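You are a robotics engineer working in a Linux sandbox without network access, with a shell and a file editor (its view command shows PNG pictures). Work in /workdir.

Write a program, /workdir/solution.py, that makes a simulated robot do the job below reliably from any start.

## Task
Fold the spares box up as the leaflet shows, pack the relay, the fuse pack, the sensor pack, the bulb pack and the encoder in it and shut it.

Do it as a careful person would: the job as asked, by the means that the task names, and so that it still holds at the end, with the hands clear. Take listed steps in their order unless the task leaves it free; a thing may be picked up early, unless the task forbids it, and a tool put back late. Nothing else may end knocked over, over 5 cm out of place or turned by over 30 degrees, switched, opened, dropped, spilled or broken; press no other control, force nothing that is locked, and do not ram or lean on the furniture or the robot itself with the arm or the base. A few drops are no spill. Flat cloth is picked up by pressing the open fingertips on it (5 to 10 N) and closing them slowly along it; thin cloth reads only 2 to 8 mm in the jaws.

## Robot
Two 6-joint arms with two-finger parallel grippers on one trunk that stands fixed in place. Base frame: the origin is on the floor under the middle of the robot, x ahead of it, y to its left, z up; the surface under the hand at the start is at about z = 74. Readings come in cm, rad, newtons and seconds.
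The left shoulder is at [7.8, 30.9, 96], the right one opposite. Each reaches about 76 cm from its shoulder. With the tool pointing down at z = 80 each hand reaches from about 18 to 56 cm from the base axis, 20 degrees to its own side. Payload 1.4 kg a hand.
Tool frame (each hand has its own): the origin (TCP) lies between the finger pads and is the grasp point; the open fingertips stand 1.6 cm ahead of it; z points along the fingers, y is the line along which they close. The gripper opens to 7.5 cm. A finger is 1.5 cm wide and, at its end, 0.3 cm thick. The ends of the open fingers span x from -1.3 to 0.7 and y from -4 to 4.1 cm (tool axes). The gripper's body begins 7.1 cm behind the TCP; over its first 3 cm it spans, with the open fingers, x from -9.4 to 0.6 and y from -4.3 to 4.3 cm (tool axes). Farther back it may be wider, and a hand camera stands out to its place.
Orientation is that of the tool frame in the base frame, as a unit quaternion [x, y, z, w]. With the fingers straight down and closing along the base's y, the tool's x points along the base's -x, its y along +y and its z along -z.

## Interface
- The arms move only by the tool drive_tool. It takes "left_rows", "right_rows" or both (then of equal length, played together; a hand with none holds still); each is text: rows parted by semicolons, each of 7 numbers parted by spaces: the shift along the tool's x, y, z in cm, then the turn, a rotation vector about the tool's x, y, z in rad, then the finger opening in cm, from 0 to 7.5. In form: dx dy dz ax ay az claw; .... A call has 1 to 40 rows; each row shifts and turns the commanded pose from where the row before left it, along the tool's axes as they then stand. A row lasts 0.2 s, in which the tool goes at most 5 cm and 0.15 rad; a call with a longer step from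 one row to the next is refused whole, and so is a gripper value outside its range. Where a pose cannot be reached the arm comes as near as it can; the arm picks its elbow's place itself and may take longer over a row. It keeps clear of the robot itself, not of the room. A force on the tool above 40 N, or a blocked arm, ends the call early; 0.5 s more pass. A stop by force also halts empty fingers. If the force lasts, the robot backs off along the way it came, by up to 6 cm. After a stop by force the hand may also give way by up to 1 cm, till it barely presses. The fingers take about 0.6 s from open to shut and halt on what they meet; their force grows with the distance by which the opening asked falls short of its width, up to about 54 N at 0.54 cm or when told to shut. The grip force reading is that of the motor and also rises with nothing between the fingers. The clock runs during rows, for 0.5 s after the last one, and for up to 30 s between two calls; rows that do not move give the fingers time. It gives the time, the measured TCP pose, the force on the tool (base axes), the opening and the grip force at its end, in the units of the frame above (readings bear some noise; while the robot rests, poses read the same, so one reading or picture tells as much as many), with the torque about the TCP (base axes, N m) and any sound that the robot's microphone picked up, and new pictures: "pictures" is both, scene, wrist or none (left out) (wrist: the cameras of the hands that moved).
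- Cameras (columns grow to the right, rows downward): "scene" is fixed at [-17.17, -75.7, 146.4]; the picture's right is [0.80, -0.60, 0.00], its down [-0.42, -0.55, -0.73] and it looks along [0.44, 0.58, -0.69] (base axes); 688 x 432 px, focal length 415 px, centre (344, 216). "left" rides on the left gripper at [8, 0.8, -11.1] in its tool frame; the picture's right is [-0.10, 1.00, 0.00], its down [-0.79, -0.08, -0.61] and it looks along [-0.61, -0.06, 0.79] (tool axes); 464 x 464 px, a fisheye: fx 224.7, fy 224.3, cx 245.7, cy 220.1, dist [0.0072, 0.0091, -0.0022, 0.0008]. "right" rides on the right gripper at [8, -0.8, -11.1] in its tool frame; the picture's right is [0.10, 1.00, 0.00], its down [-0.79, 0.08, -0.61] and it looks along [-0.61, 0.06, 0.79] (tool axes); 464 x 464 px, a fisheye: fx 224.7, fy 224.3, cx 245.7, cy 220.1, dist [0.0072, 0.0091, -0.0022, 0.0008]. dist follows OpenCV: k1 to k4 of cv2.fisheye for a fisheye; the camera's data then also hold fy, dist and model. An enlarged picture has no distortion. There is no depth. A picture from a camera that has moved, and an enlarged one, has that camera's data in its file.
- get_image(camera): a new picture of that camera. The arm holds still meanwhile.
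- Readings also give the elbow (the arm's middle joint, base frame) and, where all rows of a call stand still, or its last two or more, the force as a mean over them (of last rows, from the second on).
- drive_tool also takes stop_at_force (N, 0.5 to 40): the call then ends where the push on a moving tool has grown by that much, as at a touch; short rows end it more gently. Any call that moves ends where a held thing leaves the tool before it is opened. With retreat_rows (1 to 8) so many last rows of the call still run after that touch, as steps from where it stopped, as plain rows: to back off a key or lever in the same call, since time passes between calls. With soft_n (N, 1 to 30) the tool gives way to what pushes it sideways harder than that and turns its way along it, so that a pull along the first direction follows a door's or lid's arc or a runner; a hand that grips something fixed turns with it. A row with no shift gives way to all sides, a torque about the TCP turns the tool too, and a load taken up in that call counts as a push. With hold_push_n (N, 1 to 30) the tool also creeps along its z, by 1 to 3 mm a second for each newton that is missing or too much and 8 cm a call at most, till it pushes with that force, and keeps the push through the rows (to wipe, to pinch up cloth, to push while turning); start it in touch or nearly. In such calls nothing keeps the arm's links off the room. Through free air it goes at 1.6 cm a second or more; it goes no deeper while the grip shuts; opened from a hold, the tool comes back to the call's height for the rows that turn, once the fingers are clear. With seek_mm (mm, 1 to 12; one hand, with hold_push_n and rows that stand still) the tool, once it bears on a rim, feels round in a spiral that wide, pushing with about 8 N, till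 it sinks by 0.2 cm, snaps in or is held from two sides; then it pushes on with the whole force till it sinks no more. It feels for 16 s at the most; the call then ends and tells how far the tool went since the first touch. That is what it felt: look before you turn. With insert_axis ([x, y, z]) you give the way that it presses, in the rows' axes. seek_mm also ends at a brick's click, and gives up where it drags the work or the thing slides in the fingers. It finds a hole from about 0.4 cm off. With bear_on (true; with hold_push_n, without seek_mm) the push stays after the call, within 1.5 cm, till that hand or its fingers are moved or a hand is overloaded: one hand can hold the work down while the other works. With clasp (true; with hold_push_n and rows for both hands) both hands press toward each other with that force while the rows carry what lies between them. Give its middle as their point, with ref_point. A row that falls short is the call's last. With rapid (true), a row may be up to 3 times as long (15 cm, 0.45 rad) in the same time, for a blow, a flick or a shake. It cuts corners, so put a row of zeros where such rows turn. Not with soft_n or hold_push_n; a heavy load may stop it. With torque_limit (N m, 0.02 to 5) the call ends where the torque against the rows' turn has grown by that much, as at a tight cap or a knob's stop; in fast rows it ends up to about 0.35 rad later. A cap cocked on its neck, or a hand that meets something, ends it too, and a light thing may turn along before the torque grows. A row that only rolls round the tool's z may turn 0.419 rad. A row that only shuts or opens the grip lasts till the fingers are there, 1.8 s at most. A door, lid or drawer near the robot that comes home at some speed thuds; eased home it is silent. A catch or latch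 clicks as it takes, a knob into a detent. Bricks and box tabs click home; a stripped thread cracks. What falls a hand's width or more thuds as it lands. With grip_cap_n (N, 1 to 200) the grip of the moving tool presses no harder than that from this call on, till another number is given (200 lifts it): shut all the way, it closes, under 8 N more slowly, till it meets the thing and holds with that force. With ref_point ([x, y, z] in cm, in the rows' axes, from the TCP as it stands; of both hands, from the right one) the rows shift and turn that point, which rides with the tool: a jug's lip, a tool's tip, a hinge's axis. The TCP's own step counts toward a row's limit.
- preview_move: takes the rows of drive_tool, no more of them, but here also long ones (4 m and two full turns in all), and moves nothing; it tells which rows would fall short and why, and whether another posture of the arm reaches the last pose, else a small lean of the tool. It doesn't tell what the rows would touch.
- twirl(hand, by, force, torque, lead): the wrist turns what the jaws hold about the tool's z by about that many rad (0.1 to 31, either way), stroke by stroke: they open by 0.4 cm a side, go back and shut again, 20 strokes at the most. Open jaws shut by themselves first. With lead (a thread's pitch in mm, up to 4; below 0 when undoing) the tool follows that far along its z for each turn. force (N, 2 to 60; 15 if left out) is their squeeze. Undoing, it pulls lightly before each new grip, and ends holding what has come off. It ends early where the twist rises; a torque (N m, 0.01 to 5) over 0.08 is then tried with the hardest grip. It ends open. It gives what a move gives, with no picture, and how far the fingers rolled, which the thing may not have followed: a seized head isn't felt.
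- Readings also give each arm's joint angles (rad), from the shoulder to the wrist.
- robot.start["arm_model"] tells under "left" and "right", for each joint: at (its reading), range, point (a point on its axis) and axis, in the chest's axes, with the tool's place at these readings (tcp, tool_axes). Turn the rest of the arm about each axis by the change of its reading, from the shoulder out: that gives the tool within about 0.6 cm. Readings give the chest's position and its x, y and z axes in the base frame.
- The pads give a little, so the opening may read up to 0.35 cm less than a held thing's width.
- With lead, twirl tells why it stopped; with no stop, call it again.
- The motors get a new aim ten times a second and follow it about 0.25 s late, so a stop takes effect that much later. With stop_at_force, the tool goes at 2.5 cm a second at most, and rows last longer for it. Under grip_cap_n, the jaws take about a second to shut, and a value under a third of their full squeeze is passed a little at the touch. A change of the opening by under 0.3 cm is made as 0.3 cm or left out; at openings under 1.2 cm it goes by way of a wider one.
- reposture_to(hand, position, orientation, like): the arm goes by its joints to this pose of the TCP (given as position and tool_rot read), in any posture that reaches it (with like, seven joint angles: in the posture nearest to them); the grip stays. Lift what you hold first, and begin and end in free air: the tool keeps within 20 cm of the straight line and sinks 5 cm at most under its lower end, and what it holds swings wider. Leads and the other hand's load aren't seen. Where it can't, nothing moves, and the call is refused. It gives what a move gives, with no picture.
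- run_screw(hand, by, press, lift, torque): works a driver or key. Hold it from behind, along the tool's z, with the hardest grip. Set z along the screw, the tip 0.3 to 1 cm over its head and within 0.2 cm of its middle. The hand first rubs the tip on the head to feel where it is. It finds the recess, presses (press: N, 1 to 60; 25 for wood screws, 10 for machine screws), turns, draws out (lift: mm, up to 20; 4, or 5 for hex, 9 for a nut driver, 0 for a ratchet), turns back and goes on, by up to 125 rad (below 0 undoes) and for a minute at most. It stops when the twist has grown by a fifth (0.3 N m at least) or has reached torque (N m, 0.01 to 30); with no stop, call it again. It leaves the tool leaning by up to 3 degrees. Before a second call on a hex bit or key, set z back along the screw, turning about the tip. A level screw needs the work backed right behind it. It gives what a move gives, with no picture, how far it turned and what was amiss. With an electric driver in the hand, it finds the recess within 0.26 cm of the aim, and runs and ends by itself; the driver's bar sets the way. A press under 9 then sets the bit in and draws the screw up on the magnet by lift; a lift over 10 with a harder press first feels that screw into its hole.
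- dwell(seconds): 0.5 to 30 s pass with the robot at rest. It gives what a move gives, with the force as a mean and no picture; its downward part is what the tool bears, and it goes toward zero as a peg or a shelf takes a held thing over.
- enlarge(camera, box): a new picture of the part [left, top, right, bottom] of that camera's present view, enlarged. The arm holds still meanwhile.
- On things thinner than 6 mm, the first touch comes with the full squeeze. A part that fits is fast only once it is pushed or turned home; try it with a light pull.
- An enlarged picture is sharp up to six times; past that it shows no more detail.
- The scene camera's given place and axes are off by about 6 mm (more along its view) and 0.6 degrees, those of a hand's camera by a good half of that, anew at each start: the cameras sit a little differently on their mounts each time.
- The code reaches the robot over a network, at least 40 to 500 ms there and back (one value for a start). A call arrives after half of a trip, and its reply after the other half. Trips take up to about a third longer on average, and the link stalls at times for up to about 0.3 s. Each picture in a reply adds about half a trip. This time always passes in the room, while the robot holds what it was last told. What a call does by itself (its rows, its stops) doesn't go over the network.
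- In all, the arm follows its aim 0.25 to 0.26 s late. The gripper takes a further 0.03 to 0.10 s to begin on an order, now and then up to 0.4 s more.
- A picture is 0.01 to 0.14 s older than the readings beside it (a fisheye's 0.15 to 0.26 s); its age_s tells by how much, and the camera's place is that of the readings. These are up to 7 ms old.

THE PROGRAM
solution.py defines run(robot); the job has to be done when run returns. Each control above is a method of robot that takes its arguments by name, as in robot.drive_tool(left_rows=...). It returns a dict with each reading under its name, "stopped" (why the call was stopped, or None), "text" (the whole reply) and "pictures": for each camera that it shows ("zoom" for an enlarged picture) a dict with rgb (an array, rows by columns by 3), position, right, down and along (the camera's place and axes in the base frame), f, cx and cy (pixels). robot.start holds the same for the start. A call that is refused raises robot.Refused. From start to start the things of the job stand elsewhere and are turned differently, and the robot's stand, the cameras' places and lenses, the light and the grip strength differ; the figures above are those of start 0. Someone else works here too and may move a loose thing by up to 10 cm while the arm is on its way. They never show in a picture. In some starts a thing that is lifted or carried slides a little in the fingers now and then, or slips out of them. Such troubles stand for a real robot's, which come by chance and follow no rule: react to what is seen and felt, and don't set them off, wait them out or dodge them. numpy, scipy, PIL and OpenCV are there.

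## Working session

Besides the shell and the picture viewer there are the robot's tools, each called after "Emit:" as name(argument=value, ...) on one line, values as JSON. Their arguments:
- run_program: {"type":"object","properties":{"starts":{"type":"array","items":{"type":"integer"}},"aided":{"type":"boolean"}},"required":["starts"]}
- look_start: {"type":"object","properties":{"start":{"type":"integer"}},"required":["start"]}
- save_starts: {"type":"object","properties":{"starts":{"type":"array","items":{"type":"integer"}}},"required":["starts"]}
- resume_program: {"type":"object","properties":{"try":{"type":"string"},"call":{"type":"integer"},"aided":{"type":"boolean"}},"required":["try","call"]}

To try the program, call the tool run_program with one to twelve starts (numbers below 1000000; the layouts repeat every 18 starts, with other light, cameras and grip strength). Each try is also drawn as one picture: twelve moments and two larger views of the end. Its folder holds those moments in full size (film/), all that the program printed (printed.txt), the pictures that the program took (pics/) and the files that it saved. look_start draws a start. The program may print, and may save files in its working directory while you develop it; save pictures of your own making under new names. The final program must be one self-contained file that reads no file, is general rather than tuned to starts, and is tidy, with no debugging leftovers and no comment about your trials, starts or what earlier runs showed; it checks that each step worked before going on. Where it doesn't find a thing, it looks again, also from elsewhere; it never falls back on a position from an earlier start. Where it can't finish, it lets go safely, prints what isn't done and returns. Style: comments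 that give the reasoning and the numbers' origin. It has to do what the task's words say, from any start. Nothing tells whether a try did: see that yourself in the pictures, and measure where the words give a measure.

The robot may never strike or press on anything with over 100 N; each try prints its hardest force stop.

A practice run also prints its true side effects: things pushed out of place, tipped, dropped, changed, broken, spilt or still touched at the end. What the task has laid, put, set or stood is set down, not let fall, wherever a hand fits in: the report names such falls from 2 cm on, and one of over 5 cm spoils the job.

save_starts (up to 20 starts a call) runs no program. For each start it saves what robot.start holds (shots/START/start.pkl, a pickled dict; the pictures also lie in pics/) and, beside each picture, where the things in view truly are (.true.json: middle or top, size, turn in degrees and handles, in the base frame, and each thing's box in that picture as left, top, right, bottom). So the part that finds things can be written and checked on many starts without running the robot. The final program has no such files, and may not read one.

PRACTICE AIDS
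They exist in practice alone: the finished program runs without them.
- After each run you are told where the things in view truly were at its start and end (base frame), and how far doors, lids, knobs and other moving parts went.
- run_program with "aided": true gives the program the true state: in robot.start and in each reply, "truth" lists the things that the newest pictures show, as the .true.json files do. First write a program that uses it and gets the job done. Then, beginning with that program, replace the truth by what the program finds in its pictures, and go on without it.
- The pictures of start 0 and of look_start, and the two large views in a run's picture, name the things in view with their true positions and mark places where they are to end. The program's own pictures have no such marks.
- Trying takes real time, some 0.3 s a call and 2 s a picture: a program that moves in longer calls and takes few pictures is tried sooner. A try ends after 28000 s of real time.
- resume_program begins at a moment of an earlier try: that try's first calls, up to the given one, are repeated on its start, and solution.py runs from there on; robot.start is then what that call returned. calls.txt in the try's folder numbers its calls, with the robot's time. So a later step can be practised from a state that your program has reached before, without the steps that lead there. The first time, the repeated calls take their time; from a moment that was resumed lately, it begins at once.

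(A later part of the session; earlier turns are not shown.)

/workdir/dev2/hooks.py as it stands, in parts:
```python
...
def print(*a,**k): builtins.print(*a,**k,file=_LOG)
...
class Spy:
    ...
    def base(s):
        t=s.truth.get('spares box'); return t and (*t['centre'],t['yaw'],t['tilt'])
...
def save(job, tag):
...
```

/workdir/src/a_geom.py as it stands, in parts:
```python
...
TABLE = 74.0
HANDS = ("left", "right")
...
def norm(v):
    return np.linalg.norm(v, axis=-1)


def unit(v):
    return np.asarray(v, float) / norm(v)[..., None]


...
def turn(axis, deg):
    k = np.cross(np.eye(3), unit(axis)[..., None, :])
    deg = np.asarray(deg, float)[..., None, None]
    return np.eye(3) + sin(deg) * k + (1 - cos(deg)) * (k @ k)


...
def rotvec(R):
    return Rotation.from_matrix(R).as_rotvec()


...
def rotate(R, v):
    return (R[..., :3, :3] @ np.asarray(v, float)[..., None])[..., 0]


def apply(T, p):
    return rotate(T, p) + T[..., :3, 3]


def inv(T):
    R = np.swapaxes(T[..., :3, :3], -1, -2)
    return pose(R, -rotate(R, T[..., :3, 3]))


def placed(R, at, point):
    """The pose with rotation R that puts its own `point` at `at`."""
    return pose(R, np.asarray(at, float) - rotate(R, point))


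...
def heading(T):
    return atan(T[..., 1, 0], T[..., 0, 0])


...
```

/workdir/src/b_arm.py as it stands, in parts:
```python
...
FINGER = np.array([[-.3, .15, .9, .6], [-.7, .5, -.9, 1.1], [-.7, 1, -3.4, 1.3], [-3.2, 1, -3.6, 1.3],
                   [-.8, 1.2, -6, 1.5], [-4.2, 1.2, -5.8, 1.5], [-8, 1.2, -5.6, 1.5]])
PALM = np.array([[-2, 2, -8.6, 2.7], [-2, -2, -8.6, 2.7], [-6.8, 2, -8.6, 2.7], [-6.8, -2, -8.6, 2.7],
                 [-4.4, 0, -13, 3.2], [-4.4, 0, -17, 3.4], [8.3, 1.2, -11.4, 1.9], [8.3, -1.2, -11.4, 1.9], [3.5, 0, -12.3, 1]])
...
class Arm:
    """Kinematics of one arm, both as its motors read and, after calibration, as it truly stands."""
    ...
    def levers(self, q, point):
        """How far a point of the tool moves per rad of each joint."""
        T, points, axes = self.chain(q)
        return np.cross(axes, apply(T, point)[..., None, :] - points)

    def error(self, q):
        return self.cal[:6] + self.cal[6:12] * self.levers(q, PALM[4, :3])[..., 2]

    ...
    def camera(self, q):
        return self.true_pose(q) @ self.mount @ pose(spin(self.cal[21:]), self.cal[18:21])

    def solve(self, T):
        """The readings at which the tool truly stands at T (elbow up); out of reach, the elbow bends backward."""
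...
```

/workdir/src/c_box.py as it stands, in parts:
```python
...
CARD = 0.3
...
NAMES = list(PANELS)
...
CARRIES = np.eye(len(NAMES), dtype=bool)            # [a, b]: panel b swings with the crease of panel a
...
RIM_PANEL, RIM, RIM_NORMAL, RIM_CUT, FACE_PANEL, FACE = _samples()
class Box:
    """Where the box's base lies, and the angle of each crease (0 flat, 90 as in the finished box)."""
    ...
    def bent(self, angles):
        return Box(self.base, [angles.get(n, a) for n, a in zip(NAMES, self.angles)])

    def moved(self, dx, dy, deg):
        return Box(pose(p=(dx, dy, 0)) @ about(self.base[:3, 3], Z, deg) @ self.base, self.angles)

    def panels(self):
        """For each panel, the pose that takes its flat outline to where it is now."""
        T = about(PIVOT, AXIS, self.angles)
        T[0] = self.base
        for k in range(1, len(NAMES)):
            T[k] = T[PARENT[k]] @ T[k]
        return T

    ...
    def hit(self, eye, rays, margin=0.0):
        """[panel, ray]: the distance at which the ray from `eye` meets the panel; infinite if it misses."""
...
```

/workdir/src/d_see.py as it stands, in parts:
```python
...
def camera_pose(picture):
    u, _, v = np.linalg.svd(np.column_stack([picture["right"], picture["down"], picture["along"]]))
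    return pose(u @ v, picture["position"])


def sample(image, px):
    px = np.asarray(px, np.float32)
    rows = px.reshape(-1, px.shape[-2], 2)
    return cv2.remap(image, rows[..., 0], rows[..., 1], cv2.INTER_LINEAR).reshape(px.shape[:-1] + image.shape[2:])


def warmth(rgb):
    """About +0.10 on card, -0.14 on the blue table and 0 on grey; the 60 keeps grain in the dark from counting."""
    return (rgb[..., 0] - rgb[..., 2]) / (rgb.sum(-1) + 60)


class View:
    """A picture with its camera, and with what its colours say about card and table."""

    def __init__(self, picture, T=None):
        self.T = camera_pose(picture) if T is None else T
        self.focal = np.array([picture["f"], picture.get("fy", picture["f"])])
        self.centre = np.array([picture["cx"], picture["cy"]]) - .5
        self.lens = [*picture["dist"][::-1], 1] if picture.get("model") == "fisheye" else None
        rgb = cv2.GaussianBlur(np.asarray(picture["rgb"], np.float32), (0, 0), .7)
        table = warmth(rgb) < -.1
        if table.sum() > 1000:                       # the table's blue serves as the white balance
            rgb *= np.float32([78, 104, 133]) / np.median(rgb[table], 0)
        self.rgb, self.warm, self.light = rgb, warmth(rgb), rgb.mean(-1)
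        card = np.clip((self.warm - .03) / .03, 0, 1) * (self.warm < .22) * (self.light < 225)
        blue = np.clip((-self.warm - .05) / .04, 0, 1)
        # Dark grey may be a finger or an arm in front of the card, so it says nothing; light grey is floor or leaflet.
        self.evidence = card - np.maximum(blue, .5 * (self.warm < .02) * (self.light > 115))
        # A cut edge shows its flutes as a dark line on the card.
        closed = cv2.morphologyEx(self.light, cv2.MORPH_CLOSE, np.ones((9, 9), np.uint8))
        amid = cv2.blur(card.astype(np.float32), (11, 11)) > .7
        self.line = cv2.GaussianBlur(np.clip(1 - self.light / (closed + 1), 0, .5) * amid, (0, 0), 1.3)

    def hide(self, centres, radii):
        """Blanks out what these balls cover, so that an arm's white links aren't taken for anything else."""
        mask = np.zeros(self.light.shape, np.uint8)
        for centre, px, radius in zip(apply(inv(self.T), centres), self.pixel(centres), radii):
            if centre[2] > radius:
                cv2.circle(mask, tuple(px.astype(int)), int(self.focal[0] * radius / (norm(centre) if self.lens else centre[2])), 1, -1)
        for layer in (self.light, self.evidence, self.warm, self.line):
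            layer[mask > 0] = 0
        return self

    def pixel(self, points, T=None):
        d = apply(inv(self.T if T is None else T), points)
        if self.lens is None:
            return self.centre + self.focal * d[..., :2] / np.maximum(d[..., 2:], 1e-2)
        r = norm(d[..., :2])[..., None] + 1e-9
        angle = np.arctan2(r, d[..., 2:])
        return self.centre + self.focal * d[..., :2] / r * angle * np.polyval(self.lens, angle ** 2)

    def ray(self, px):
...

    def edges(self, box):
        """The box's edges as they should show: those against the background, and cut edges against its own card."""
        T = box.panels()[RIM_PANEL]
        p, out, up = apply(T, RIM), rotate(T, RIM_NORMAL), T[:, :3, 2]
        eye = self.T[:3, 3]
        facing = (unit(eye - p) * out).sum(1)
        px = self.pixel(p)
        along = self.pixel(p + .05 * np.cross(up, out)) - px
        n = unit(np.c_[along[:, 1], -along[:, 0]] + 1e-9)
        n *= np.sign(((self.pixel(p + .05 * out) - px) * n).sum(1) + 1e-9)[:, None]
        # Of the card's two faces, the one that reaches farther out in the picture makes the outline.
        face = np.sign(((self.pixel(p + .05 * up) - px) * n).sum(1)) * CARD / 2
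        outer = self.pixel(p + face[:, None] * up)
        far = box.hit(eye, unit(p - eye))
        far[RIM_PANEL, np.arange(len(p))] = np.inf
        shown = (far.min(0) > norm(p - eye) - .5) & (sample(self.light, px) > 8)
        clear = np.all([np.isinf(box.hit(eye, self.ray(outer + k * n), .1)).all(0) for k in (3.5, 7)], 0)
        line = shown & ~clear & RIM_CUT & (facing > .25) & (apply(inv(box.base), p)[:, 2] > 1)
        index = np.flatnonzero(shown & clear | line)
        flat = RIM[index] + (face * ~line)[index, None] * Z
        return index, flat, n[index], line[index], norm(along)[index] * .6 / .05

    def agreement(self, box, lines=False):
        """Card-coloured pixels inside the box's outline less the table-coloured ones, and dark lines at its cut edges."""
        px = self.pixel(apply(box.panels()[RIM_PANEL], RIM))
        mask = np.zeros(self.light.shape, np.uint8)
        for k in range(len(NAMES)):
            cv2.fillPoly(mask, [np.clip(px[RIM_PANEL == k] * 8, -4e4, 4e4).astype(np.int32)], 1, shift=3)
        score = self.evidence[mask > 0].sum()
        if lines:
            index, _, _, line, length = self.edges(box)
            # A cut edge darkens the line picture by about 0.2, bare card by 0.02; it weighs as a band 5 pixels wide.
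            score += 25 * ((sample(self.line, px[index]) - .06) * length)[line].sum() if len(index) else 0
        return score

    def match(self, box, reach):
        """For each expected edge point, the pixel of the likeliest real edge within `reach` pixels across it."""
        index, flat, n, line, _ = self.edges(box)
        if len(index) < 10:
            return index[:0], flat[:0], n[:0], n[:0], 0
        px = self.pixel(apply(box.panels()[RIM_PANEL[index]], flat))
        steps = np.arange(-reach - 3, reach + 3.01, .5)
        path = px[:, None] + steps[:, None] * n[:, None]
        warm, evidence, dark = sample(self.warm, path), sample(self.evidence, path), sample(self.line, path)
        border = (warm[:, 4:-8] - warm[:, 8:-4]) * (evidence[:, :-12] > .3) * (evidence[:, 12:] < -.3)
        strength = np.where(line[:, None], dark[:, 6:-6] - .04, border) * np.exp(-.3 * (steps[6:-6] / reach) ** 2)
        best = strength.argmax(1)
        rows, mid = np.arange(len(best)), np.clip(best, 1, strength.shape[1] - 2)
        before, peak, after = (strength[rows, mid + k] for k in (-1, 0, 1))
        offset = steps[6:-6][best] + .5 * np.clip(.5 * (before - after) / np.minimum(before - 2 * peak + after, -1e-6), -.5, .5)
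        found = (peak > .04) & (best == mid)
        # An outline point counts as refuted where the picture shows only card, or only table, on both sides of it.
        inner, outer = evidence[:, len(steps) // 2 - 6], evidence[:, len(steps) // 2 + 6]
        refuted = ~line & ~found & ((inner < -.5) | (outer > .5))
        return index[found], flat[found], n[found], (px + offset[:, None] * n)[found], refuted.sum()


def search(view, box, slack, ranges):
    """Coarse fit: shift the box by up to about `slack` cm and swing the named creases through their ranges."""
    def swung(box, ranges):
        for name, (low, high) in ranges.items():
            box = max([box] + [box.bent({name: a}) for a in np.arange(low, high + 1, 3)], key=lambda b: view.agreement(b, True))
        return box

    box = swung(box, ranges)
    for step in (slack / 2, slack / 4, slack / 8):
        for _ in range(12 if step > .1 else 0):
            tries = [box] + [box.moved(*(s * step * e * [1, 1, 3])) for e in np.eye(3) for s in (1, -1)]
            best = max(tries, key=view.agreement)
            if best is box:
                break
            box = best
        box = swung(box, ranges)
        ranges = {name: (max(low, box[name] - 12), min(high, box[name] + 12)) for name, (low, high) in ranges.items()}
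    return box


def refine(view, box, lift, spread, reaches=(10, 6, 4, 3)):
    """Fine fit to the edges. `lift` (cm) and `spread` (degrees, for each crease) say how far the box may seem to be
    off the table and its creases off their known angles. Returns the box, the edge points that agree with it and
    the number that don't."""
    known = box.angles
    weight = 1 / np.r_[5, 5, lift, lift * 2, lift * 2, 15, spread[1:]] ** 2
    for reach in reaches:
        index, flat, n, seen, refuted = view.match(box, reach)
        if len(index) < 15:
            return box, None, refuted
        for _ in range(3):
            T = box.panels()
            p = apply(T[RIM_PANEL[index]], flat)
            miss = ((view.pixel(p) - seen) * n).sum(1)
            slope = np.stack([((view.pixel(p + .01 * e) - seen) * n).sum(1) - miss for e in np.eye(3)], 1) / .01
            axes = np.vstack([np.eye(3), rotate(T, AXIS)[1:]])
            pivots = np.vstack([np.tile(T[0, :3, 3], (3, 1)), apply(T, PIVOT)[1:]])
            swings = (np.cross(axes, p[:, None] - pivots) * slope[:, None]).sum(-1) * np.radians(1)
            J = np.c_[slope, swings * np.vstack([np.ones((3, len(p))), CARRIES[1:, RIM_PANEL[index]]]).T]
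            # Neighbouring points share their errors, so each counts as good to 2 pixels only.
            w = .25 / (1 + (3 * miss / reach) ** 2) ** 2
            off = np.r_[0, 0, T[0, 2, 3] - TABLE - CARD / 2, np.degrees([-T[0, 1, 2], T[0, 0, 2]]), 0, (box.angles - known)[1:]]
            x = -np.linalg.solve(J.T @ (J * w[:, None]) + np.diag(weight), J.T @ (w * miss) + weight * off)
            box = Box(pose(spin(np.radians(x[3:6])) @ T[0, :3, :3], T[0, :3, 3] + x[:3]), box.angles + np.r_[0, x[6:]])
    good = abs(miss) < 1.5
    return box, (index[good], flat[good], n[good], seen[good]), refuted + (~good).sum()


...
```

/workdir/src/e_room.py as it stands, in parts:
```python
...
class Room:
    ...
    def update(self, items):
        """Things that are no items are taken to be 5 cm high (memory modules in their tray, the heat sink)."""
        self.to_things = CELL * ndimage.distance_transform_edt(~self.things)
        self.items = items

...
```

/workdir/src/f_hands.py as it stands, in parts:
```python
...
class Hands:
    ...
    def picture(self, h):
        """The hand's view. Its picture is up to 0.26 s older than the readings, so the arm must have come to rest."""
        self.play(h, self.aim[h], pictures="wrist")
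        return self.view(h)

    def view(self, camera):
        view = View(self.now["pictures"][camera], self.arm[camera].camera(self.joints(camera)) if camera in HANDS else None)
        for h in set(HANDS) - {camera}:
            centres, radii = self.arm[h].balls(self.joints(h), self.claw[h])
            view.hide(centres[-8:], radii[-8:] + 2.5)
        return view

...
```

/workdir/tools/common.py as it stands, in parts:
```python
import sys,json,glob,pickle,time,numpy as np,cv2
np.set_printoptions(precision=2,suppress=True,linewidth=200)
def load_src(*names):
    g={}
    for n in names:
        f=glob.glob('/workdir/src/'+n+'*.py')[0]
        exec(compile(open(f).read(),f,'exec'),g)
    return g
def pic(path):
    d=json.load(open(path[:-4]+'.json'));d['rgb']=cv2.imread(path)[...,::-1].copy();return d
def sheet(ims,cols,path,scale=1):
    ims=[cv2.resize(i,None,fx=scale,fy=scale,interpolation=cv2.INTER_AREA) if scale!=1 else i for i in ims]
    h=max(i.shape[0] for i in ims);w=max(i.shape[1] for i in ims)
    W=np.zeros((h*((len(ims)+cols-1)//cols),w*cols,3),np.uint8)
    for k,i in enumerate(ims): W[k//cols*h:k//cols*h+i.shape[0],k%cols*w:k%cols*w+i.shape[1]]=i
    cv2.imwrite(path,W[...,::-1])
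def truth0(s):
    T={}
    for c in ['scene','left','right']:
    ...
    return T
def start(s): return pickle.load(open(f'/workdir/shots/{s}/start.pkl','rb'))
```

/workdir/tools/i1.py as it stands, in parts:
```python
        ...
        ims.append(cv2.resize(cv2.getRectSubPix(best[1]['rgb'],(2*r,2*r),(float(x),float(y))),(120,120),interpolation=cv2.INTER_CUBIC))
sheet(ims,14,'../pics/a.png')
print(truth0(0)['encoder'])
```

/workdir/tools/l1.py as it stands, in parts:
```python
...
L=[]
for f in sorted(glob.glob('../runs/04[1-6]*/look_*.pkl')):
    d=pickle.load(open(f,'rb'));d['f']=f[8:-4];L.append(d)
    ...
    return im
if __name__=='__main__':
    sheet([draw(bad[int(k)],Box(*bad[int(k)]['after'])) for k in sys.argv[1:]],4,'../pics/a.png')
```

```bash
cd /workdir; cp -r src src_old; python3 - <<'E'
s=open('src/d_see.py').read()
s=s.replace('''        amid = cv2.blur(card.astype(np.float32), (11, 11)) > .7
        self.line = cv2.GaussianBlur(np.clip(1 - self.light / (closed + 1), 0, .5) * amid, (0, 0), 1.3)
''','''        amid = cv2.blur(card.astype(np.float32), (11, 11)) > .7
        self.line = cv2.GaussianBlur(np.clip(1 - self.light / (closed + 1), 0, .5) * amid, (0, 0), 1.3)
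        # Where one panel stands before another, the light steps by some 5 % a pixel; on bare card it changes by 1 %.
        slope = norm(np.stack(np.gradient(np.log(self.light + 10)), -1))
        self.step = cv2.GaussianBlur((np.minimum(slope, .08) - .02) * amid, (0, 0), 1.5)
''').replace("(self.light, self.evidence, self.warm, self.line)","(self.light, self.evidence, self.warm, self.line, self.step)")
a=s.index('    def edges(self, box):');b=s.index('    def match(self, box, reach):')
s=s[:a]+'''    def edges(self, box):
        """The box's rim points that are not hidden by it: their numbers, flat places, normals in the picture and
        lengths in pixels, whether they have the background behind them, and whether they show a raised cut edge."""
        T = box.panels()[RIM_PANEL]
        p, out, up = apply(T, RIM), rotate(T, RIM_NORMAL), T[:, :3, 2]
        eye = self.T[:3, 3]
        px = self.pixel(p)
        along = self.pixel(p + .05 * np.cross(up, out)) - px
        n = unit(np.c_[along[:, 1], -along[:, 0]] + 1e-9)
        n *= np.sign(((self.pixel(p + .05 * out) - px) * n).sum(1) + 1e-9)[:, None]
        # Of the card's two faces, the one that reaches farther out in the picture makes the outline.
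        face = np.sign(((self.pixel(p + .05 * up) - px) * n).sum(1)) * CARD / 2
        outer = self.pixel(p + face[:, None] * up)
        far = box.hit(eye, unit(p - eye))
        far[RIM_PANEL, np.arange(len(p))] = np.inf
        shown = np.flatnonzero(far.min(0) > norm(p - eye) - .5)
        clear = np.all([np.isinf(box.hit(eye, self.ray(outer + k * n), .1)).all(0) for k in (3.5, 7)], 0)
        line = ~clear & RIM_CUT & ((unit(eye - p) * out).sum(1) > .25) & (apply(inv(box.base), p)[:, 2] > 1)
        flat = RIM + (face * ~line)[:, None] * Z
        return shown, flat[shown], n[shown], norm(along)[shown] * .6 / .05, clear[shown], line[shown]

    def covered(self, corners):
        """The mask of what these polygons (pixels) cover."""
        mask = np.zeros(self.light.shape, np.uint8)
        for px in corners:
            cv2.fillPoly(mask, [np.clip(px * 8, -4e4, 4e4).astype(np.int32)], 1, shift=3)
        return mask

    def agreement(self, box, inner=False):
        """Card-coloured pixels inside the box's outline less the table-coloured ones; with `inner`, also the steps
        of light along its cut edges, a full one weighing as much as a band of card 9 pixels wide."""
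        px = self.pixel(apply(box.panels()[RIM_PANEL], RIM))
        mask = self.covered(px[RIM_PANEL == k] for k in range(len(NAMES)))
        score = cv2.sumElems(self.evidence * mask)[0]
        if inner:
            index, _, _, length, clear, _ = self.edges(box)
            score += 150 * (sample(self.step, px[index]) * length)[RIM_CUT[index] & ~clear].sum()
        return score

'''+s[b:]
s=s.replace('''        index, flat, n, line, _ = self.edges(box)
        if len(index) < 10:
            return index[:0], flat[:0], n[:0], n[:0], 0
        px = self.pixel(apply(box.panels()[RIM_PANEL[index]], flat))
''','''        index, flat, n, _, clear, line = self.edges(box)
        px = self.pixel(apply(box.panels()[RIM_PANEL[index]], flat))
        keep = (clear | line) & (sample(self.light, px) > 8)
        index, flat, n, line, px = index[keep], flat[keep], n[keep], line[keep], px[keep]
        if len(index) < 10:
            return index[:0], flat[:0], n[:0], n[:0], 0
''')
a=s.index('def search(view');b=s.index('def refine(')
s=s[:a]+'''def shifted(view, box, slack, unknown):
    """The box moved by up to `slack` cm, and by 4 degrees for each of them, to where its outline has card inside it
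    and table outside. Panels that swing with the `unknown` creases are left out."""
    known = ~CARRIES[[NAMES.index(n) for n in unknown]].any(0)
    steps = np.array(list(itertools.product(np.linspace(-1, 1, 11), repeat=3)))
    while slack > .6:
        index, flat, n, _, clear, _ = view.edges(box)
        use = clear & known[RIM_PANEL[index]]
        if use.sum() < 20:
            break
        p = apply(box.panels()[RIM_PANEL[index]], flat)[use][::2]
        across = unit(view.ray(view.pixel(p) + n[use][::2]) - view.ray(view.pixel(p))) * max(slack / 5, .3)
        moves = placed(turn(Z, 4 * slack * steps[:, 2]), box.base[:3, 3] + slack * steps * [1, 1, 0], box.base[:3, 3])
        inner, outer = (sample(view.evidence, view.pixel(apply(moves[:, None], p + s * across))) for s in (-1, 1))
        # Of places that fit alike, the nearest is taken.
        score = (np.minimum(inner, -outer) + .3 * (inner - outer)).sum(1) - 2 * norm(steps) ** 2
        box, slack = Box(moves[score.argmax()] @ box.base, box.angles), slack / 3
    return box


def swung(view, box, ranges, step):
    """The box with each of the creases, in turn, at the angle in its range that fits best. A key of `ranges` may name
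    several creases, parted by commas, that bend alike."""
    for names, (low, high) in ranges.items():
        tries = [box.bent(dict.fromkeys(names.split(","), a)) for a in np.linspace(low, high, int((high - low) / step) + 2)]
        box = max(tries, key=lambda b: view.agreement(b, True))
    return box


def search(view, box, slack, ranges):
    """Coarse fit of the box's place and of the angles in `ranges`."""
    box = shifted(view, box, slack, [n for names in ranges for n in names.split(",")])
    if len(ranges) == 2:                   # two creases may hide each other's error, so all their pairs are tried
        grids = [[dict.fromkeys(names.split(","), a) for a in np.linspace(*ends, 9)] for names, ends in ranges.items()]
        box = max((box.bent({**a, **b}) for a, b in itertools.product(*grids)), key=view.agreement)
    box = swung(view, box, ranges, 4)
    for step in (.4, .2):
        for _ in range(8):
            best = max([box] + [box.moved(*(s * step * e * [1, 1, 3])) for e in np.eye(3) for s in (1, -1)], key=view.agreement)
            if best is box:
                break
            box = best
    near = lambda angle, low, high: (max(low, angle - 9), min(high, angle + 9))
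    return swung(view, box, {names: near(box[names.split(",")[0]], *ends) for names, ends in ranges.items()}, 2.5)


'''+s[b:]
open('src/d_see.py','w').write(s)
E
cd tools; cat > l2.py <<'E'
from common import *
g=load_src('a','b','c','d');globals().update(g)
from multiprocessing import Pool
cv2.setNumThreads(1)
F=sorted(glob.glob('../runs/04[1-6]*/look_*.pkl'))
def fit(v,box,slack,ranges):
    spread=np.array([20 if n in ranges else .01 if box[n]==0 else 2 for n in NAMES])
    b,p,bad=refine(v,search(v,box,slack,ranges),.1,spread)
    return b,(len(p[0]) if p else 0),bad
def job(f):
    d=pickle.load(open(f,'rb'))
    if not d['ranges']: return None
    v=View(d['pic'],d['T']);tr={n:a for n,a in d['truth'].items() if n in d['fresh'] or abs(a-d['angles'][NAMES.index(n)])<12}
    ref,n0,b0=fit(v,Box(d['base'],d['angles']).bent(tr),5,{})
    R={n:(lo,min(hi,95)) for n,(lo,hi) in d['ranges'].items()}
    prior=Box(d['base'],ref.angles).bent({n:d['angles'][NAMES.index(n)] for n in R})
    rng=np.random.default_rng(len(f)+int(f[-7:-4]))
    if len(sys.argv)>1: prior=Box(ref.base,prior.angles).moved(*rng.uniform(-1,1,3)*[3,3,10])
    t0=time.time();b,n,bad=fit(v,prior,4,R);t=time.time()-t0
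    D=inv(ref.base)@b.base
    return f[8:-4],n0,b0,n,bad,norm(D[:2,3]),heading(D),{k:(round(b[k]),d['truth'].get(k)) for k in R if k in d['fresh']},t
if __name__=='__main__':
    R=[r for r in Pool(2).map(job,F) if r]
    E=[]
    for r in R:
        e=max([abs(a-t) for a,t in r[7].values()]+[0]);E.append(e)
        if e>7 or r[5]>.5 or r[4]>.25*r[3] or r[3]<40: print(r[0],'ref %d/%d fit %d/%d d %.1f %.1f'%r[1:7],r[7])
    print(len(R),np.percentile(E,[50,75,90]),np.mean([r[8] for r in R]))
E
python3 l2.py
```

```text
041_start17/look_375 ref 166/12 fit 166/57 d 0.0 0.0 {'right wing': (97, 86.7)}
041_start17/look_421 ref 175/12 fit 191/13 d 0.0 -0.0 {'flap': (94, 84.9)}
041_start17/look_437 ref 212/80 fit 307/37 d 0.0 -0.0 {'back': (12, -1.1)}
041_start17/look_452 ref 192/164 fit 258/119 d 3.6 -0.1 {}
042_start17/look_436 ref 251/49 fit 293/21 d 0.5 0.0 {'lid': (6, -1.3)}
043_start17/look_438 ref 244/50 fit 286/18 d 0.5 0.2 {}
043_start17/look_455 ref 259/66 fit 304/18 d 1.1 0.4 {}
045_start11/look_256 ref 73/3 fit 67/14 d 0.0 0.1 {'left front ear': (-13, -3.0), 'left side': (67, 38.5)}
045_start11/look_275 ref 84/3 fit 77/15 d 0.2 0.5 {'left front ear': (-10, -2.8), 'left side': (59, 38.5)}
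045_start11/look_305 ref 120/1 fit 118/4 d 0.0 -0.0 {'right front ear': (87, 79.0), 'right side': (82, 80.3)}
045_start4/look_343 ref 103/1 fit 59/46 d 2.7 -0.2 {'front': (24, 0.2), 'top': (32, -0.0)}
045_start4/look_361 ref 108/8 fit 145/33 d 0.5 0.5 {'right side': (95, 82.5)}
045_start9/look_092 ref 58/71 fit 59/69 d 0.0 0.0 {'left side': (16, 5.2)}
045_start9/look_104 ref 58/67 fit 67/63 d 0.2 0.3 {'left side': (1, 24.2)}
045_start9/look_116 ref 80/22 fit 83/21 d 0.1 0.0 {'left side': (35, 34.2)}
045_start9/look_232 ref 118/54 fit 137/59 d 0.1 -0.1 {'right front ear': (92, 83.8), 'right side': (84, 77.9)}
046_start17/look_507 ref 322/17 fit 264/32 d 0.2 -0.1 {'lid': (32, 92.8)}
126 [1.2 2.3 7.1] 0.4507423204088968
```

```bash
cd /workdir/tools; cat > l3.py <<'E'
from l2 import *
ims=[]
for a in sys.argv[1:]:
    d=pickle.load(open('../runs/%s.pkl'%a,'rb'));v=View(d['pic'],d['T'])
    tr={n:a for n,a in d['truth'].items() if n in d['fresh'] or abs(a-d['angles'][NAMES.index(n)])<12}
    ref,n0,b0=fit(v,Box(d['base'],d['angles']).bent(tr),5,{})
    R={n:(lo,min(hi,95)) for n,(lo,hi) in d['ranges'].items()}
    b,n,bad=fit(v,Box(d['base'],ref.angles).bent({n:d['angles'][NAMES.index(n)] for n in R}),4,R)
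    im=d['pic']['rgb'].copy()
    for box,c in ((ref,(0,255,0)),(b,(255,0,0))):
        for p in v.pixel(apply(box.panels()[RIM_PANEL],RIM))[v.edges(box)[0]].astype(int):
            if 0<=min(p) and max(p)<464: im[p[1],p[0]]=c
    ims.append(im[:330]);print(a,[round(v.agreement(x,k)) for x in (ref,b) for k in (0,1)])
sheet(ims,4,'../pics/a.png')
E
python3 l3.py 041_start17/look_375 041_start17/look_421 045_start11/look_256 045_start4/look_343 045_start4/look_361 045_start9/look_104 045_start9/look_232 046_start17/look_507
```

```text
041_start17/look_375 [45264, 46186, 44725, 46108]
041_start17/look_421 [37626, 39356, 37607, 39613]
045_start11/look_256 [48654, 50008, 48289, 49003]
045_start4/look_343 [30933, 32322, 30002, 30373]
045_start4/look_361 [52545, 55034, 52439, 55145]
045_start9/look_104 [53689, 53875, 53879, 54113]
045_start9/look_232 [34120, 36407, 34130, 36153]
046_start17/look_507 [19722, 21346, 18673, 21543]
```

View /workdir/pics/a.png

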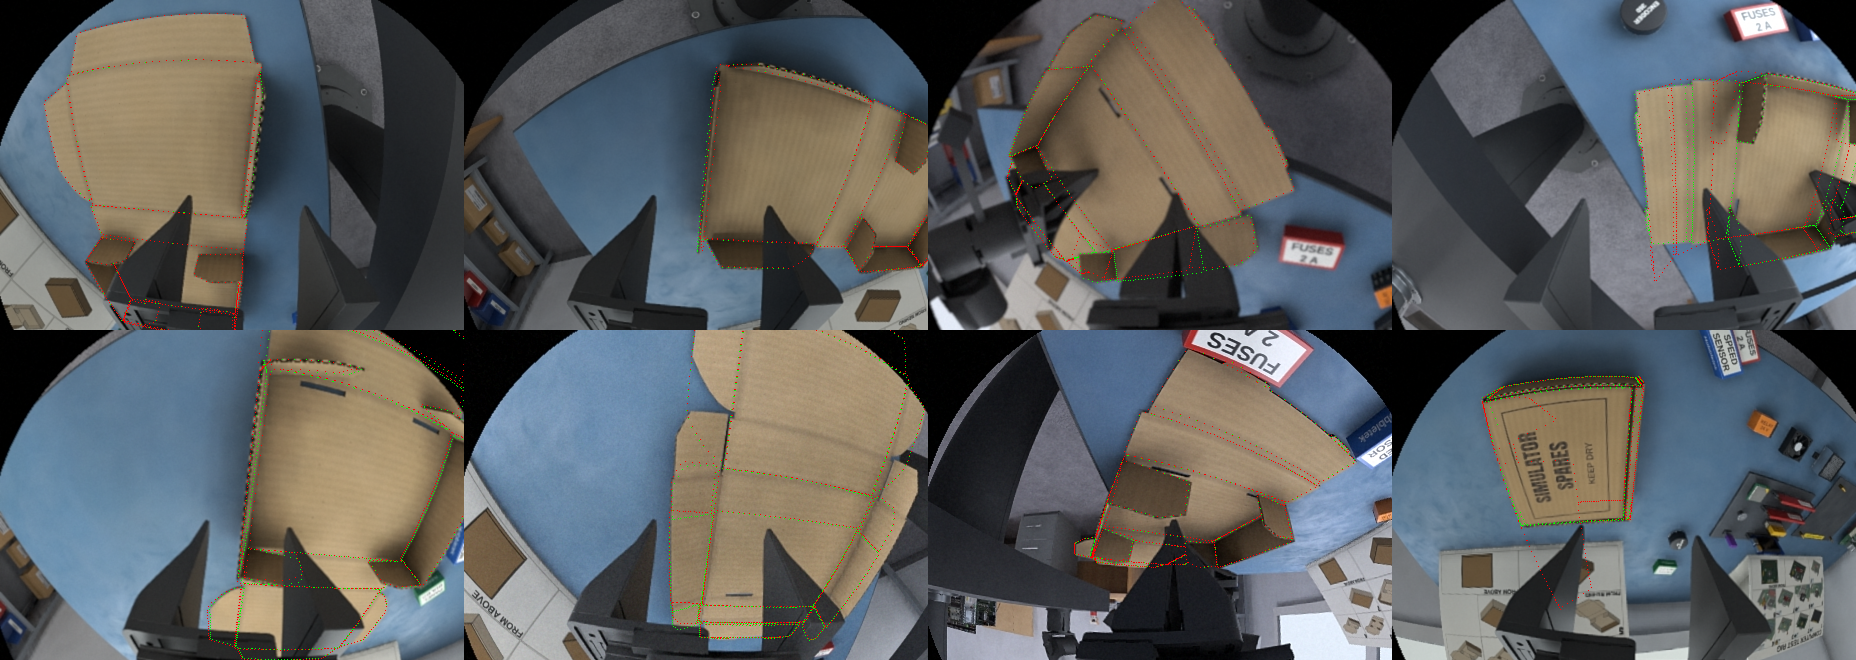

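```bash
cd /workdir; python3 - <<'E'
s=open('src/d_see.py').read()
a=s.index('    def __init__(self, picture, T=None):');b=s.index('    def pixel(self')
s=s[:a]+'''    def __init__(self, picture, T, centres, radii):
        """`centres` and `radii` are the balls that wrap the robot's arms."""
        self.T = T
        self.focal = np.array([picture["f"], picture.get("fy", picture["f"])])
        self.centre = np.array([picture["cx"], picture["cy"]]) - .5
        self.lens = [*picture["dist"][::-1], 1] if picture.get("model") == "fisheye" else None
        rgb = cv2.GaussianBlur(np.asarray(picture["rgb"], np.float32), (0, 0), .7)
        table = warmth(rgb) < -.1
        if table.sum() > 1000:                       # the table's blue serves as the white balance
            rgb *= np.float32([78, 104, 133]) / np.median(rgb[table], 0)
        self.rgb, self.warm, self.light = rgb, warmth(rgb), rgb.mean(-1)
        self.green = (rgb[..., 1] - (rgb[..., 0] + rgb[..., 2]) / 2) / (rgb.sum(-1) + 60)
        arms = np.zeros(self.light.shape, np.uint8)
        for centre, px, radius in zip(apply(inv(T), centres), self.pixel(centres), radii):
            if centre[2] > 0:
                size = np.arcsin(min(radius / norm(centre), .9)) if self.lens else radius / centre[2]
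                cv2.circle(arms, tuple(px.astype(int)), int(self.focal[0] * size), 1, -1)
        # Grey is floor or leaflet, unless an arm may be there; then it says nothing, like the fisheye's black corners.
        self.blind = (arms > 0) & (abs(self.warm) < .06) | (self.light < 8)
        card = np.clip((self.warm - .03) / .03, 0, 1) * (self.warm < .22) * (self.light < 225)
        self.evidence = card - np.maximum(np.clip((-self.warm - .05) / .04, 0, 1), .6 * (self.warm < .02)) * ~self.blind
        self.evidence = self.evidence.astype(np.float32)
        # A cut edge shows its flutes as a dark line on the card.
        closed = cv2.morphologyEx(self.light, cv2.MORPH_CLOSE, np.ones((9, 9), np.uint8))
        amid = cv2.blur(card.astype(np.float32), (11, 11))
        self.line = cv2.GaussianBlur(np.clip(1 - self.light / (closed + 1), 0, .5) * (amid > .7), (0, 0), 1.3)
        # At a panel's edge the colour steps by some 5 % a pixel; on bare card it changes by 1 %.
        slope = norm(np.stack([*np.gradient(np.log(self.light + 10)), *np.gradient(3 * self.warm)], -1))
        free = cv2.dilate(self.blind.astype(np.uint8), np.ones((5, 5))) == 0
        self.step = cv2.GaussianBlur((np.minimum(slope, .08) - .025) * (amid > .25) * free, (0, 0), 1.5)

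'''+s[b:]
s=s.replace("index, _, _, length, clear, _ = self.edges(box)","index, _, _, length, _, _ = self.edges(box)").replace("[RIM_CUT[index] & ~clear].sum()","[RIM_CUT[index]].sum()")
open('src/d_see.py','w').write(s)
s=open('tools/l2.py').read()
s=s.replace("def job(f):",'''MOUNT={}
for h in HANDS: MOUNT[h]=Arm(start(0),h).mount
def mkview(d):
    h='left' if False else 'right'
    T=d['T']@inv(MOUNT[h]);B=np.vstack([np.vstack([FINGER+[0,o/2,0,0],(FINGER+[0,o/2,0,0])*[1,-1,1,1]]) for o in (0,5,7.5)]+[PALM[:6]])
    return View(d['pic'],d['T'],apply(T,B[:,:3]),B[:,3]+.6)
def job(f):''').replace("v=View(d['pic'],d['T'])","v=mkview(d)").replace("F=sorted(glob.glob('../runs/04[1-6]*/look_*.pkl'))","F=sorted(glob.glob('../runs/04[1456]*/look_*.pkl'))").replace("fit(v,prior,4,R)","fit(v,prior,5,R)")
open('tools/l2.py','w').write(s)
s=open('tools/l3.py').read().replace("v=View(d['pic'],d['T'])","v=mkview(d)");open('tools/l3.py','w').write(s)
E
cd tools; python3 l2.py; python3 l2.py p
```

```text
041_start17/look_421 ref 175/11 fit 194/14 d 0.0 -0.0 {'flap': (94, 84.9)}
041_start17/look_437 ref 231/111 fit 330/62 d 0.0 -0.0 {'back': (12, -1.1)}
041_start17/look_452 ref 192/205 fit 283/126 d 3.6 -0.1 {}
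045_start11/look_256 ref 124/49 fit 117/62 d 0.0 0.1 {'left front ear': (-14, -3.0), 'left side': (68, 38.5)}
045_start11/look_275 ref 116/54 fit 114/62 d 0.1 0.4 {'left front ear': (-9, -2.8), 'left side': (57, 38.5)}
045_start11/look_305 ref 120/29 fit 118/32 d 0.0 -0.1 {'right front ear': (87, 79.0), 'right side': (82, 80.3)}
045_start11/look_318 ref 158/71 fit 161/73 d 0.0 -0.0 {'front': (-2, 0.5), 'top': (5, -0.5)}
045_start11/look_331 ref 150/73 fit 148/75 d 0.0 -0.0 {'front': (-5, 0.5), 'top': (10, 0.2)}
045_start14/look_103 ref 140/41 fit 141/41 d 0.0 0.0 {'left back ear': (88, 87.9), 'left side': (74, 73.4)}
045_start4/look_151 ref 108/4 fit 93/33 d 0.6 -1.5 {'left side': (96, 86.4)}
045_start4/look_292 ref 151/45 fit 149/47 d 0.0 -0.1 {'right front ear': (80, 80.2), 'right side': (81, 77.7)}
045_start9/look_092 ref 62/72 fit 67/72 d 4.4 -0.2 {'left side': (15, 5.2)}
045_start9/look_104 ref 64/75 fit 74/68 d 0.3 0.3 {'left side': (5, 24.2)}
045_start9/look_116 ref 106/28 fit 113/17 d 0.4 0.2 {'left side': (22, 34.2)}
045_start9/look_232 ref 147/67 fit 154/67 d 0.0 0.0 {'right front ear': (81, 83.8), 'right side': (78, 77.9)}
045_start9/look_265 ref 141/27 fit 148/39 d 0.0 0.1 {'left side': (90, 85.7)}
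122 [1.1  2.3  6.08] 0.44729862252219776
041_start17/look_437 ref 231/111 fit 329/63 d 0.0 -0.0 {'back': (12, -1.1)}
041_start17/look_452 ref 192/205 fit 284/125 d 3.6 -0.1 {}
044_start17/look_543 ref 278/15 fit 271/20 d 0.6 0.1 {'lid': (77, 84.3), 'back': (94, 86.6)}
045_start11/look_256 ref 124/49 fit 117/62 d 0.0 0.1 {'left front ear': (-14, -3.0), 'left side': (68, 38.5)}
045_start11/look_275 ref 116/54 fit 116/61 d 0.1 0.4 {'left front ear': (-9, -2.8), 'left side': (57, 38.5)}
045_start11/look_305 ref 120/29 fit 118/32 d 0.0 -0.1 {'right front ear': (87, 79.0), 'right side': (82, 80.3)}
045_start11/look_318 ref 158/71 fit 159/73 d 0.0 -0.0 {'front': (-1, 0.5), 'top': (2, -0.5)}
045_start11/look_331 ref 150/73 fit 149/74 d 0.0 -0.0 {'front': (-4, 0.5), 'top': (8, 0.2)}
045_start14/look_103 ref 140/41 fit 141/41 d 0.0 0.0 {'left back ear': (88, 87.9), 'left side': (74, 73.4)}
045_start4/look_292 ref 151/45 fit 149/47 d 0.0 -0.1 {'right front ear': (80, 80.2), 'right side': (81, 77.7)}
045_start4/look_343 ref 105/14 fit 57/62 d 2.8 -0.2 {'front': (30, 0.2), 'top': (24, -0.0)}
045_start9/look_092 ref 62/72 fit 67/72 d 4.4 -0.2 {'left side': (15, 5.2)}
045_start9/look_104 ref 64/75 fit 53/92 d 4.8 -0.1 {'left side': (26, 24.2)}
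045_start9/look_116 ref 106/28 fit 113/17 d 0.4 0.2 {'left side': (23, 34.2)}
045_start9/look_232 ref 147/67 fit 153/67 d 0.0 0.0 {'right front ear': (81, 83.8), 'right side': (78, 77.9)}
122 [1.1  2.1  3.85] 0.4476508058485438
```

```bash
cd /workdir/tools; cat > l4.py <<'E'
from l2 import *
ims=[]
for a in sys.argv[1:]:
    d=pickle.load(open('../runs/%s.pkl'%a,'rb'));v=mkview(d)
    tr={n:a for n,a in d['truth'].items() if n in d['fresh'] or abs(a-d['angles'][NAMES.index(n)])<12}
    b,n0,b0=fit(v,Box(d['base'],d['angles']).bent(tr),9,{})
    im=d['pic']['rgb'].copy();im[v.blind]//=2
    for p in v.pixel(apply(b.panels()[RIM_PANEL],RIM))[v.edges(b)[0]].astype(int):
        if 0<=min(p) and max(p)<464: im[p[1],p[0]]=(255,0,0)
    for p in v.match(b,3)[3].astype(int): cv2.circle(im,tuple(p),1,(0,255,0),-1)
    ims.append(im[:330]);print(a,n0,b0,(inv(d['base'])@b.base)[:3,3],d['tbase'])
sheet(ims,4,'../pics/a.png')
E
python3 l4.py 045_start9/look_092 045_start9/look_104 045_start11/look_256 045_start11/look_318; grep -E "look\[(8|9|10|11)[0-9] |Fold|draw" ../runs/045_start9/log.txt | head -12 | cut -c1-200
```

```text
045_start9/look_092 67 71 [-1.96 -1.5  -0.03] (45.7, -9.7, 74.1, 157.0, 0)
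045_start9/look_104 64 75 [-1.33 -6.48 -0.08] (44.9, -9.5, 74.1, 157.0, 0)
045_start11/look_256 124 49 [-0.33  0.25 -0.07] (36.2, -14.9, 74.1, -138.0, 0)
045_start11/look_318 158 71 [0.04 0.06 0.01] (42.4, -14.6, 74.1, -178.0, 0)
Fold right side right 5 1 -15 42 inset 2.08
Fold right side right 5 1 -15 42 inset 2.47
Fold right side right 5 1 -15 42 inset 3.04
Fold right side right 5 1 -15 42 inset 5.60
Fold left side right 5 -1 0 42 inset 2.08
  look[81 202s] r ok d [-0.48 -0.07  0.07] -0.1 at [ 45.2 -10.6] 156 true (45.7, -9.6, 74.1, 157.0, 0) back=1/0 Rside=82/82 Rfe=-0/-1? Rbe=-1/-1? cpu0.1
  look[92 228s] r BAD d [0. 0. 0.] -0.0 at [ 45.2 -10.6] 156 true (45.7, -9.7, 74.1, 157.0, 0) back=1/0 Rside=82/82 Rfe=-0/-1? Rbe=-1/-1 Lside=0/5 cpu0.9
Fold left side right 5 -1 0 42 inset 2.10
  look[104 251s] r BAD d [0. 0. 0.] -0.0 at [ 45.2 -10.6] 156 true (44.9, -9.5, 74.1, 157.0, 0) back=1/0 Rside=82/82 Rfe=-0/-1? Rbe=-1/-1 Lside=5/24 cpu0.9
Fold left side right 5 -1 0 42 inset 2.50
  look[116 273s] r ok d [ 0.62 -0.4  -0.03] -0.7 at [ 44.8 -10. ] 155 true (44.4, -9.4, 74.2, 157.0, 0) front=3/0 top=1/-0 inner=1/-0? back=1/0 Rside=82/82 Rfe=-0/-1? Rbe=-1/-1? Lside=34/34 cpu0.9
Fold left side right 5 -1 0 42 inset 2.91
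```

View /workdir/pics/a.png

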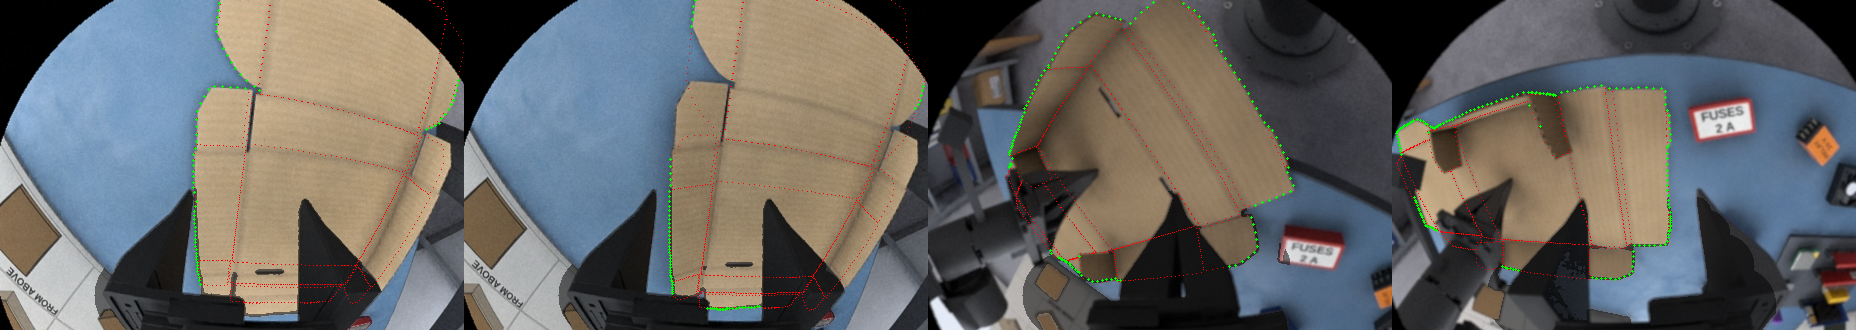

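```bash
cd /workdir/tools; cat > l5.py <<'E'
from l2 import *
for a in ('081','092','104','116','126'):
    d=pickle.load(open('../runs/045_start9/look_%s.pkl'%a,'rb'));v=mkview(d)
    tr={n:a for n,a in d['truth'].items() if n in d['fresh']}
    b=Box(d['base'],d['angles']).bent(tr)
    sp=np.full(len(NAMES),.01)
    b2,p,bad=refine(v,shifted(v,b,3,[]),3,sp,(30,20,12,8,5,3))
    D=inv(d['base'])@b2.base;E=inv(d['T'])@b2.base@inv(d['base'])@d['T']
    print(a,d['T'][:3,3],d['T'][:3,2],np.array(d['pic']['position']),d['pic'].get('age_s'),len(p[0]),bad,'box',D[:3,3],np.degrees(rotvec(D[:3,:3])),'cam',E[:3,3],np.degrees(rotvec(E[:3,:3])))
E
python3 l5.py; sed -n '79,95p' ../runs/045_start9/calls.txt | cut -c1-150
```

```text
081 [ 50.91 -27.73  88.92] [ 0.17  0.61 -0.78] [ 51.47 -26.69  88.08] 0.19 81 5 box [-0.49 -0.07  0.15] [ 0.19 -0.55 -0.13] cam [-0.6   0.09 -0.06] [0.13 0.35 0.46]
092 [ 51.25 -28.08  94.78] [ 0.17  0.58 -0.8 ] [ 51.75 -27.07  93.89] 0.189 123 8 box [-1.59 -1.2   1.55] [-1.92  3.19 -0.45] cam [-0.32  1.37 -1.17] [-1.64 -2.91 -1.7 ]
104 [ 51.44 -27.98  95.32] [ 0.19  0.6  -0.78] [ 51.95 -26.94  94.45] 0.213 125 9 box [-1.09 -1.29  1.7 ] [-2.23  3.94 -0.45] cam [ 0.47  1.56 -1.29] [-1.85 -3.49 -2.25]
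116 [ 50.9  -27.53  94.07] [ 0.16  0.6  -0.79] [ 51.37 -26.46  93.2 ] 0.195 123 9 box [ 0.6  -0.22  0.66] [-0.33  1.22 -0.62] cam [ 1.21  0.55 -0.56] [-0.25 -1.36 -0.29]
126 [ 49.84 -26.74  94.66] [ 0.2   0.59 -0.79] [ 50.4  -25.71  93.78] 0.188 112 8 box [0.69 0.65 0.25] [ 0.53 -0.04  0.15] cam [ 0.68 -0.08 -0.51] [ 0.52  0.15 -0.06]
79 198.0 s drive_tool
80 201.4 s drive_tool
81 202.2 s drive_tool
82 203.2 s drive_tool
83 204.0 s drive_tool
84 204.8 s drive_tool
85 207.8 s drive_tool
86 208.9 s drive_tool
87 215.1 s drive_tool
88 219.3 s drive_tool
89 222.9 s dwell
90 225.3 s drive_tool
91 227.6 s drive_tool
92 228.4 s drive_tool
93 230.3 s drive_tool
94 231.2 s drive_tool
95 232.0 s drive_tool
```

```bash
cd /workdir/tools; cat > k1.py <<'E'
from l2 import *
def one(s):
    d0=f'../runs/045_start{s}/'
    c=pickle.load(open(glob.glob(d0+'ck_*_survey.pkl')[0],'rb'))[6];H=c[2]['hands'][2]
    arms={}
    for h in HANDS:
        a=object.__new__(Arm);a.__dict__.update(H['arm'][h][2]);arms[h]=a
    blank=Box(H['box'][2]['base']);out=[]
    shots=[(f.split('_')[-1][:-4],pic(f),blank) for f in sorted(glob.glob(d0+'pics/*.png'))[3:19]]
    for f in sorted(glob.glob(d0+'look_*.pkl')):
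        d=pickle.load(open(f,'rb'));tr={n:a for n,a in d['truth'].items() if n in d['fresh']}
        h='left' if d['pic']['cx']>0 and norm(arms['left'].camera(np.zeros(6))[:3,3]*0)==0 and abs((inv(camera_pose(d['pic']))@d['T'])[0,0])>2 else None
        best=None
        for h in HANDS:
            a=arms[h];cal=a.cal;a.cal=0*cal;q=a.solve(camera_pose(d['pic'])@inv(a.mount));a.cal=cal
            e=norm(a.camera(q)[:3,3]-d['T'][:3,3])
            if best is None or e<best[0]: best=(e,h)
        shots.append((best[1],d['pic'],Box(*d['after']).bent(tr)))
    for k,(h,p,box) in enumerate(shots):
        a=arms[h];cal=a.cal;a.cal=0*cal;q=a.solve(camera_pose(p)@inv(a.mount));a.cal=cal
        v=mkview(dict(pic=p,T=a.camera(q)))
        b,pts,bad=refine(v,shifted(v,box,3,[]),3,np.where(box.angles>3,1.5,.3),(30,20,12,8,5,3))
        if not pts or len(pts[0])<70 or bad>.6*len(pts[0]): continue
        C=inv(b.base)@v.T   # camera in the box's frame
        def res(x):
            B=a.camera(q+np.r_[0,x[0],0,x[1],x[2],0])@inv(C)
            return np.r_[(B[2,3]-TABLE-.15)/.1,B[:2,2]/.005,x/[.005,.05,.05]]
        x=least_squares(res,np.zeros(3)).x
        lev=a.levers(q,PALM[4,:3])[:,2];e=a.error(q)-a.cal[:6]
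        out.append((s,h=='left',k>=16,lev[3],np.degrees(e[3]+x[1]),lev[4],np.degrees(e[4]+x[2]),np.degrees(x[1]),np.degrees(x[2])))
    return out
if __name__=='__main__':
    R=np.array(sum(Pool(2).map(one,(0,1,2,4,6,9,11,14)),[]),float);np.save('k1.npy',R)
    im=np.full((640,1600,3),255,np.uint8)
    for j,s in enumerate((0,1,2,4,6,9,11,14)):
        for i in (0,1):
            x0,y0=100+200*j,160+320*i;cv2.line(im,(x0-90,y0),(x0+90,y0),(200,)*3);cv2.line(im,(x0,y0-150),(x0,y0+150),(200,)*3)
            for r in R[R[:,0]==s]:
                cv2.circle(im,(int(x0+5*r[3+2*i]),int(y0-30*r[4+2*i])),3,(0,0,255) if r[1] else (255,0,0),-1 if r[2] else 1)
    cv2.imwrite('../pics/a.png',im);print(len(R),np.percentile(abs(R[:,7:]),[50,90,99],axis=0))
E
python3 k1.py
```

```text
305 [[0.17 0.19]
 [0.61 0.57]
 [4.26 3.05]]
```

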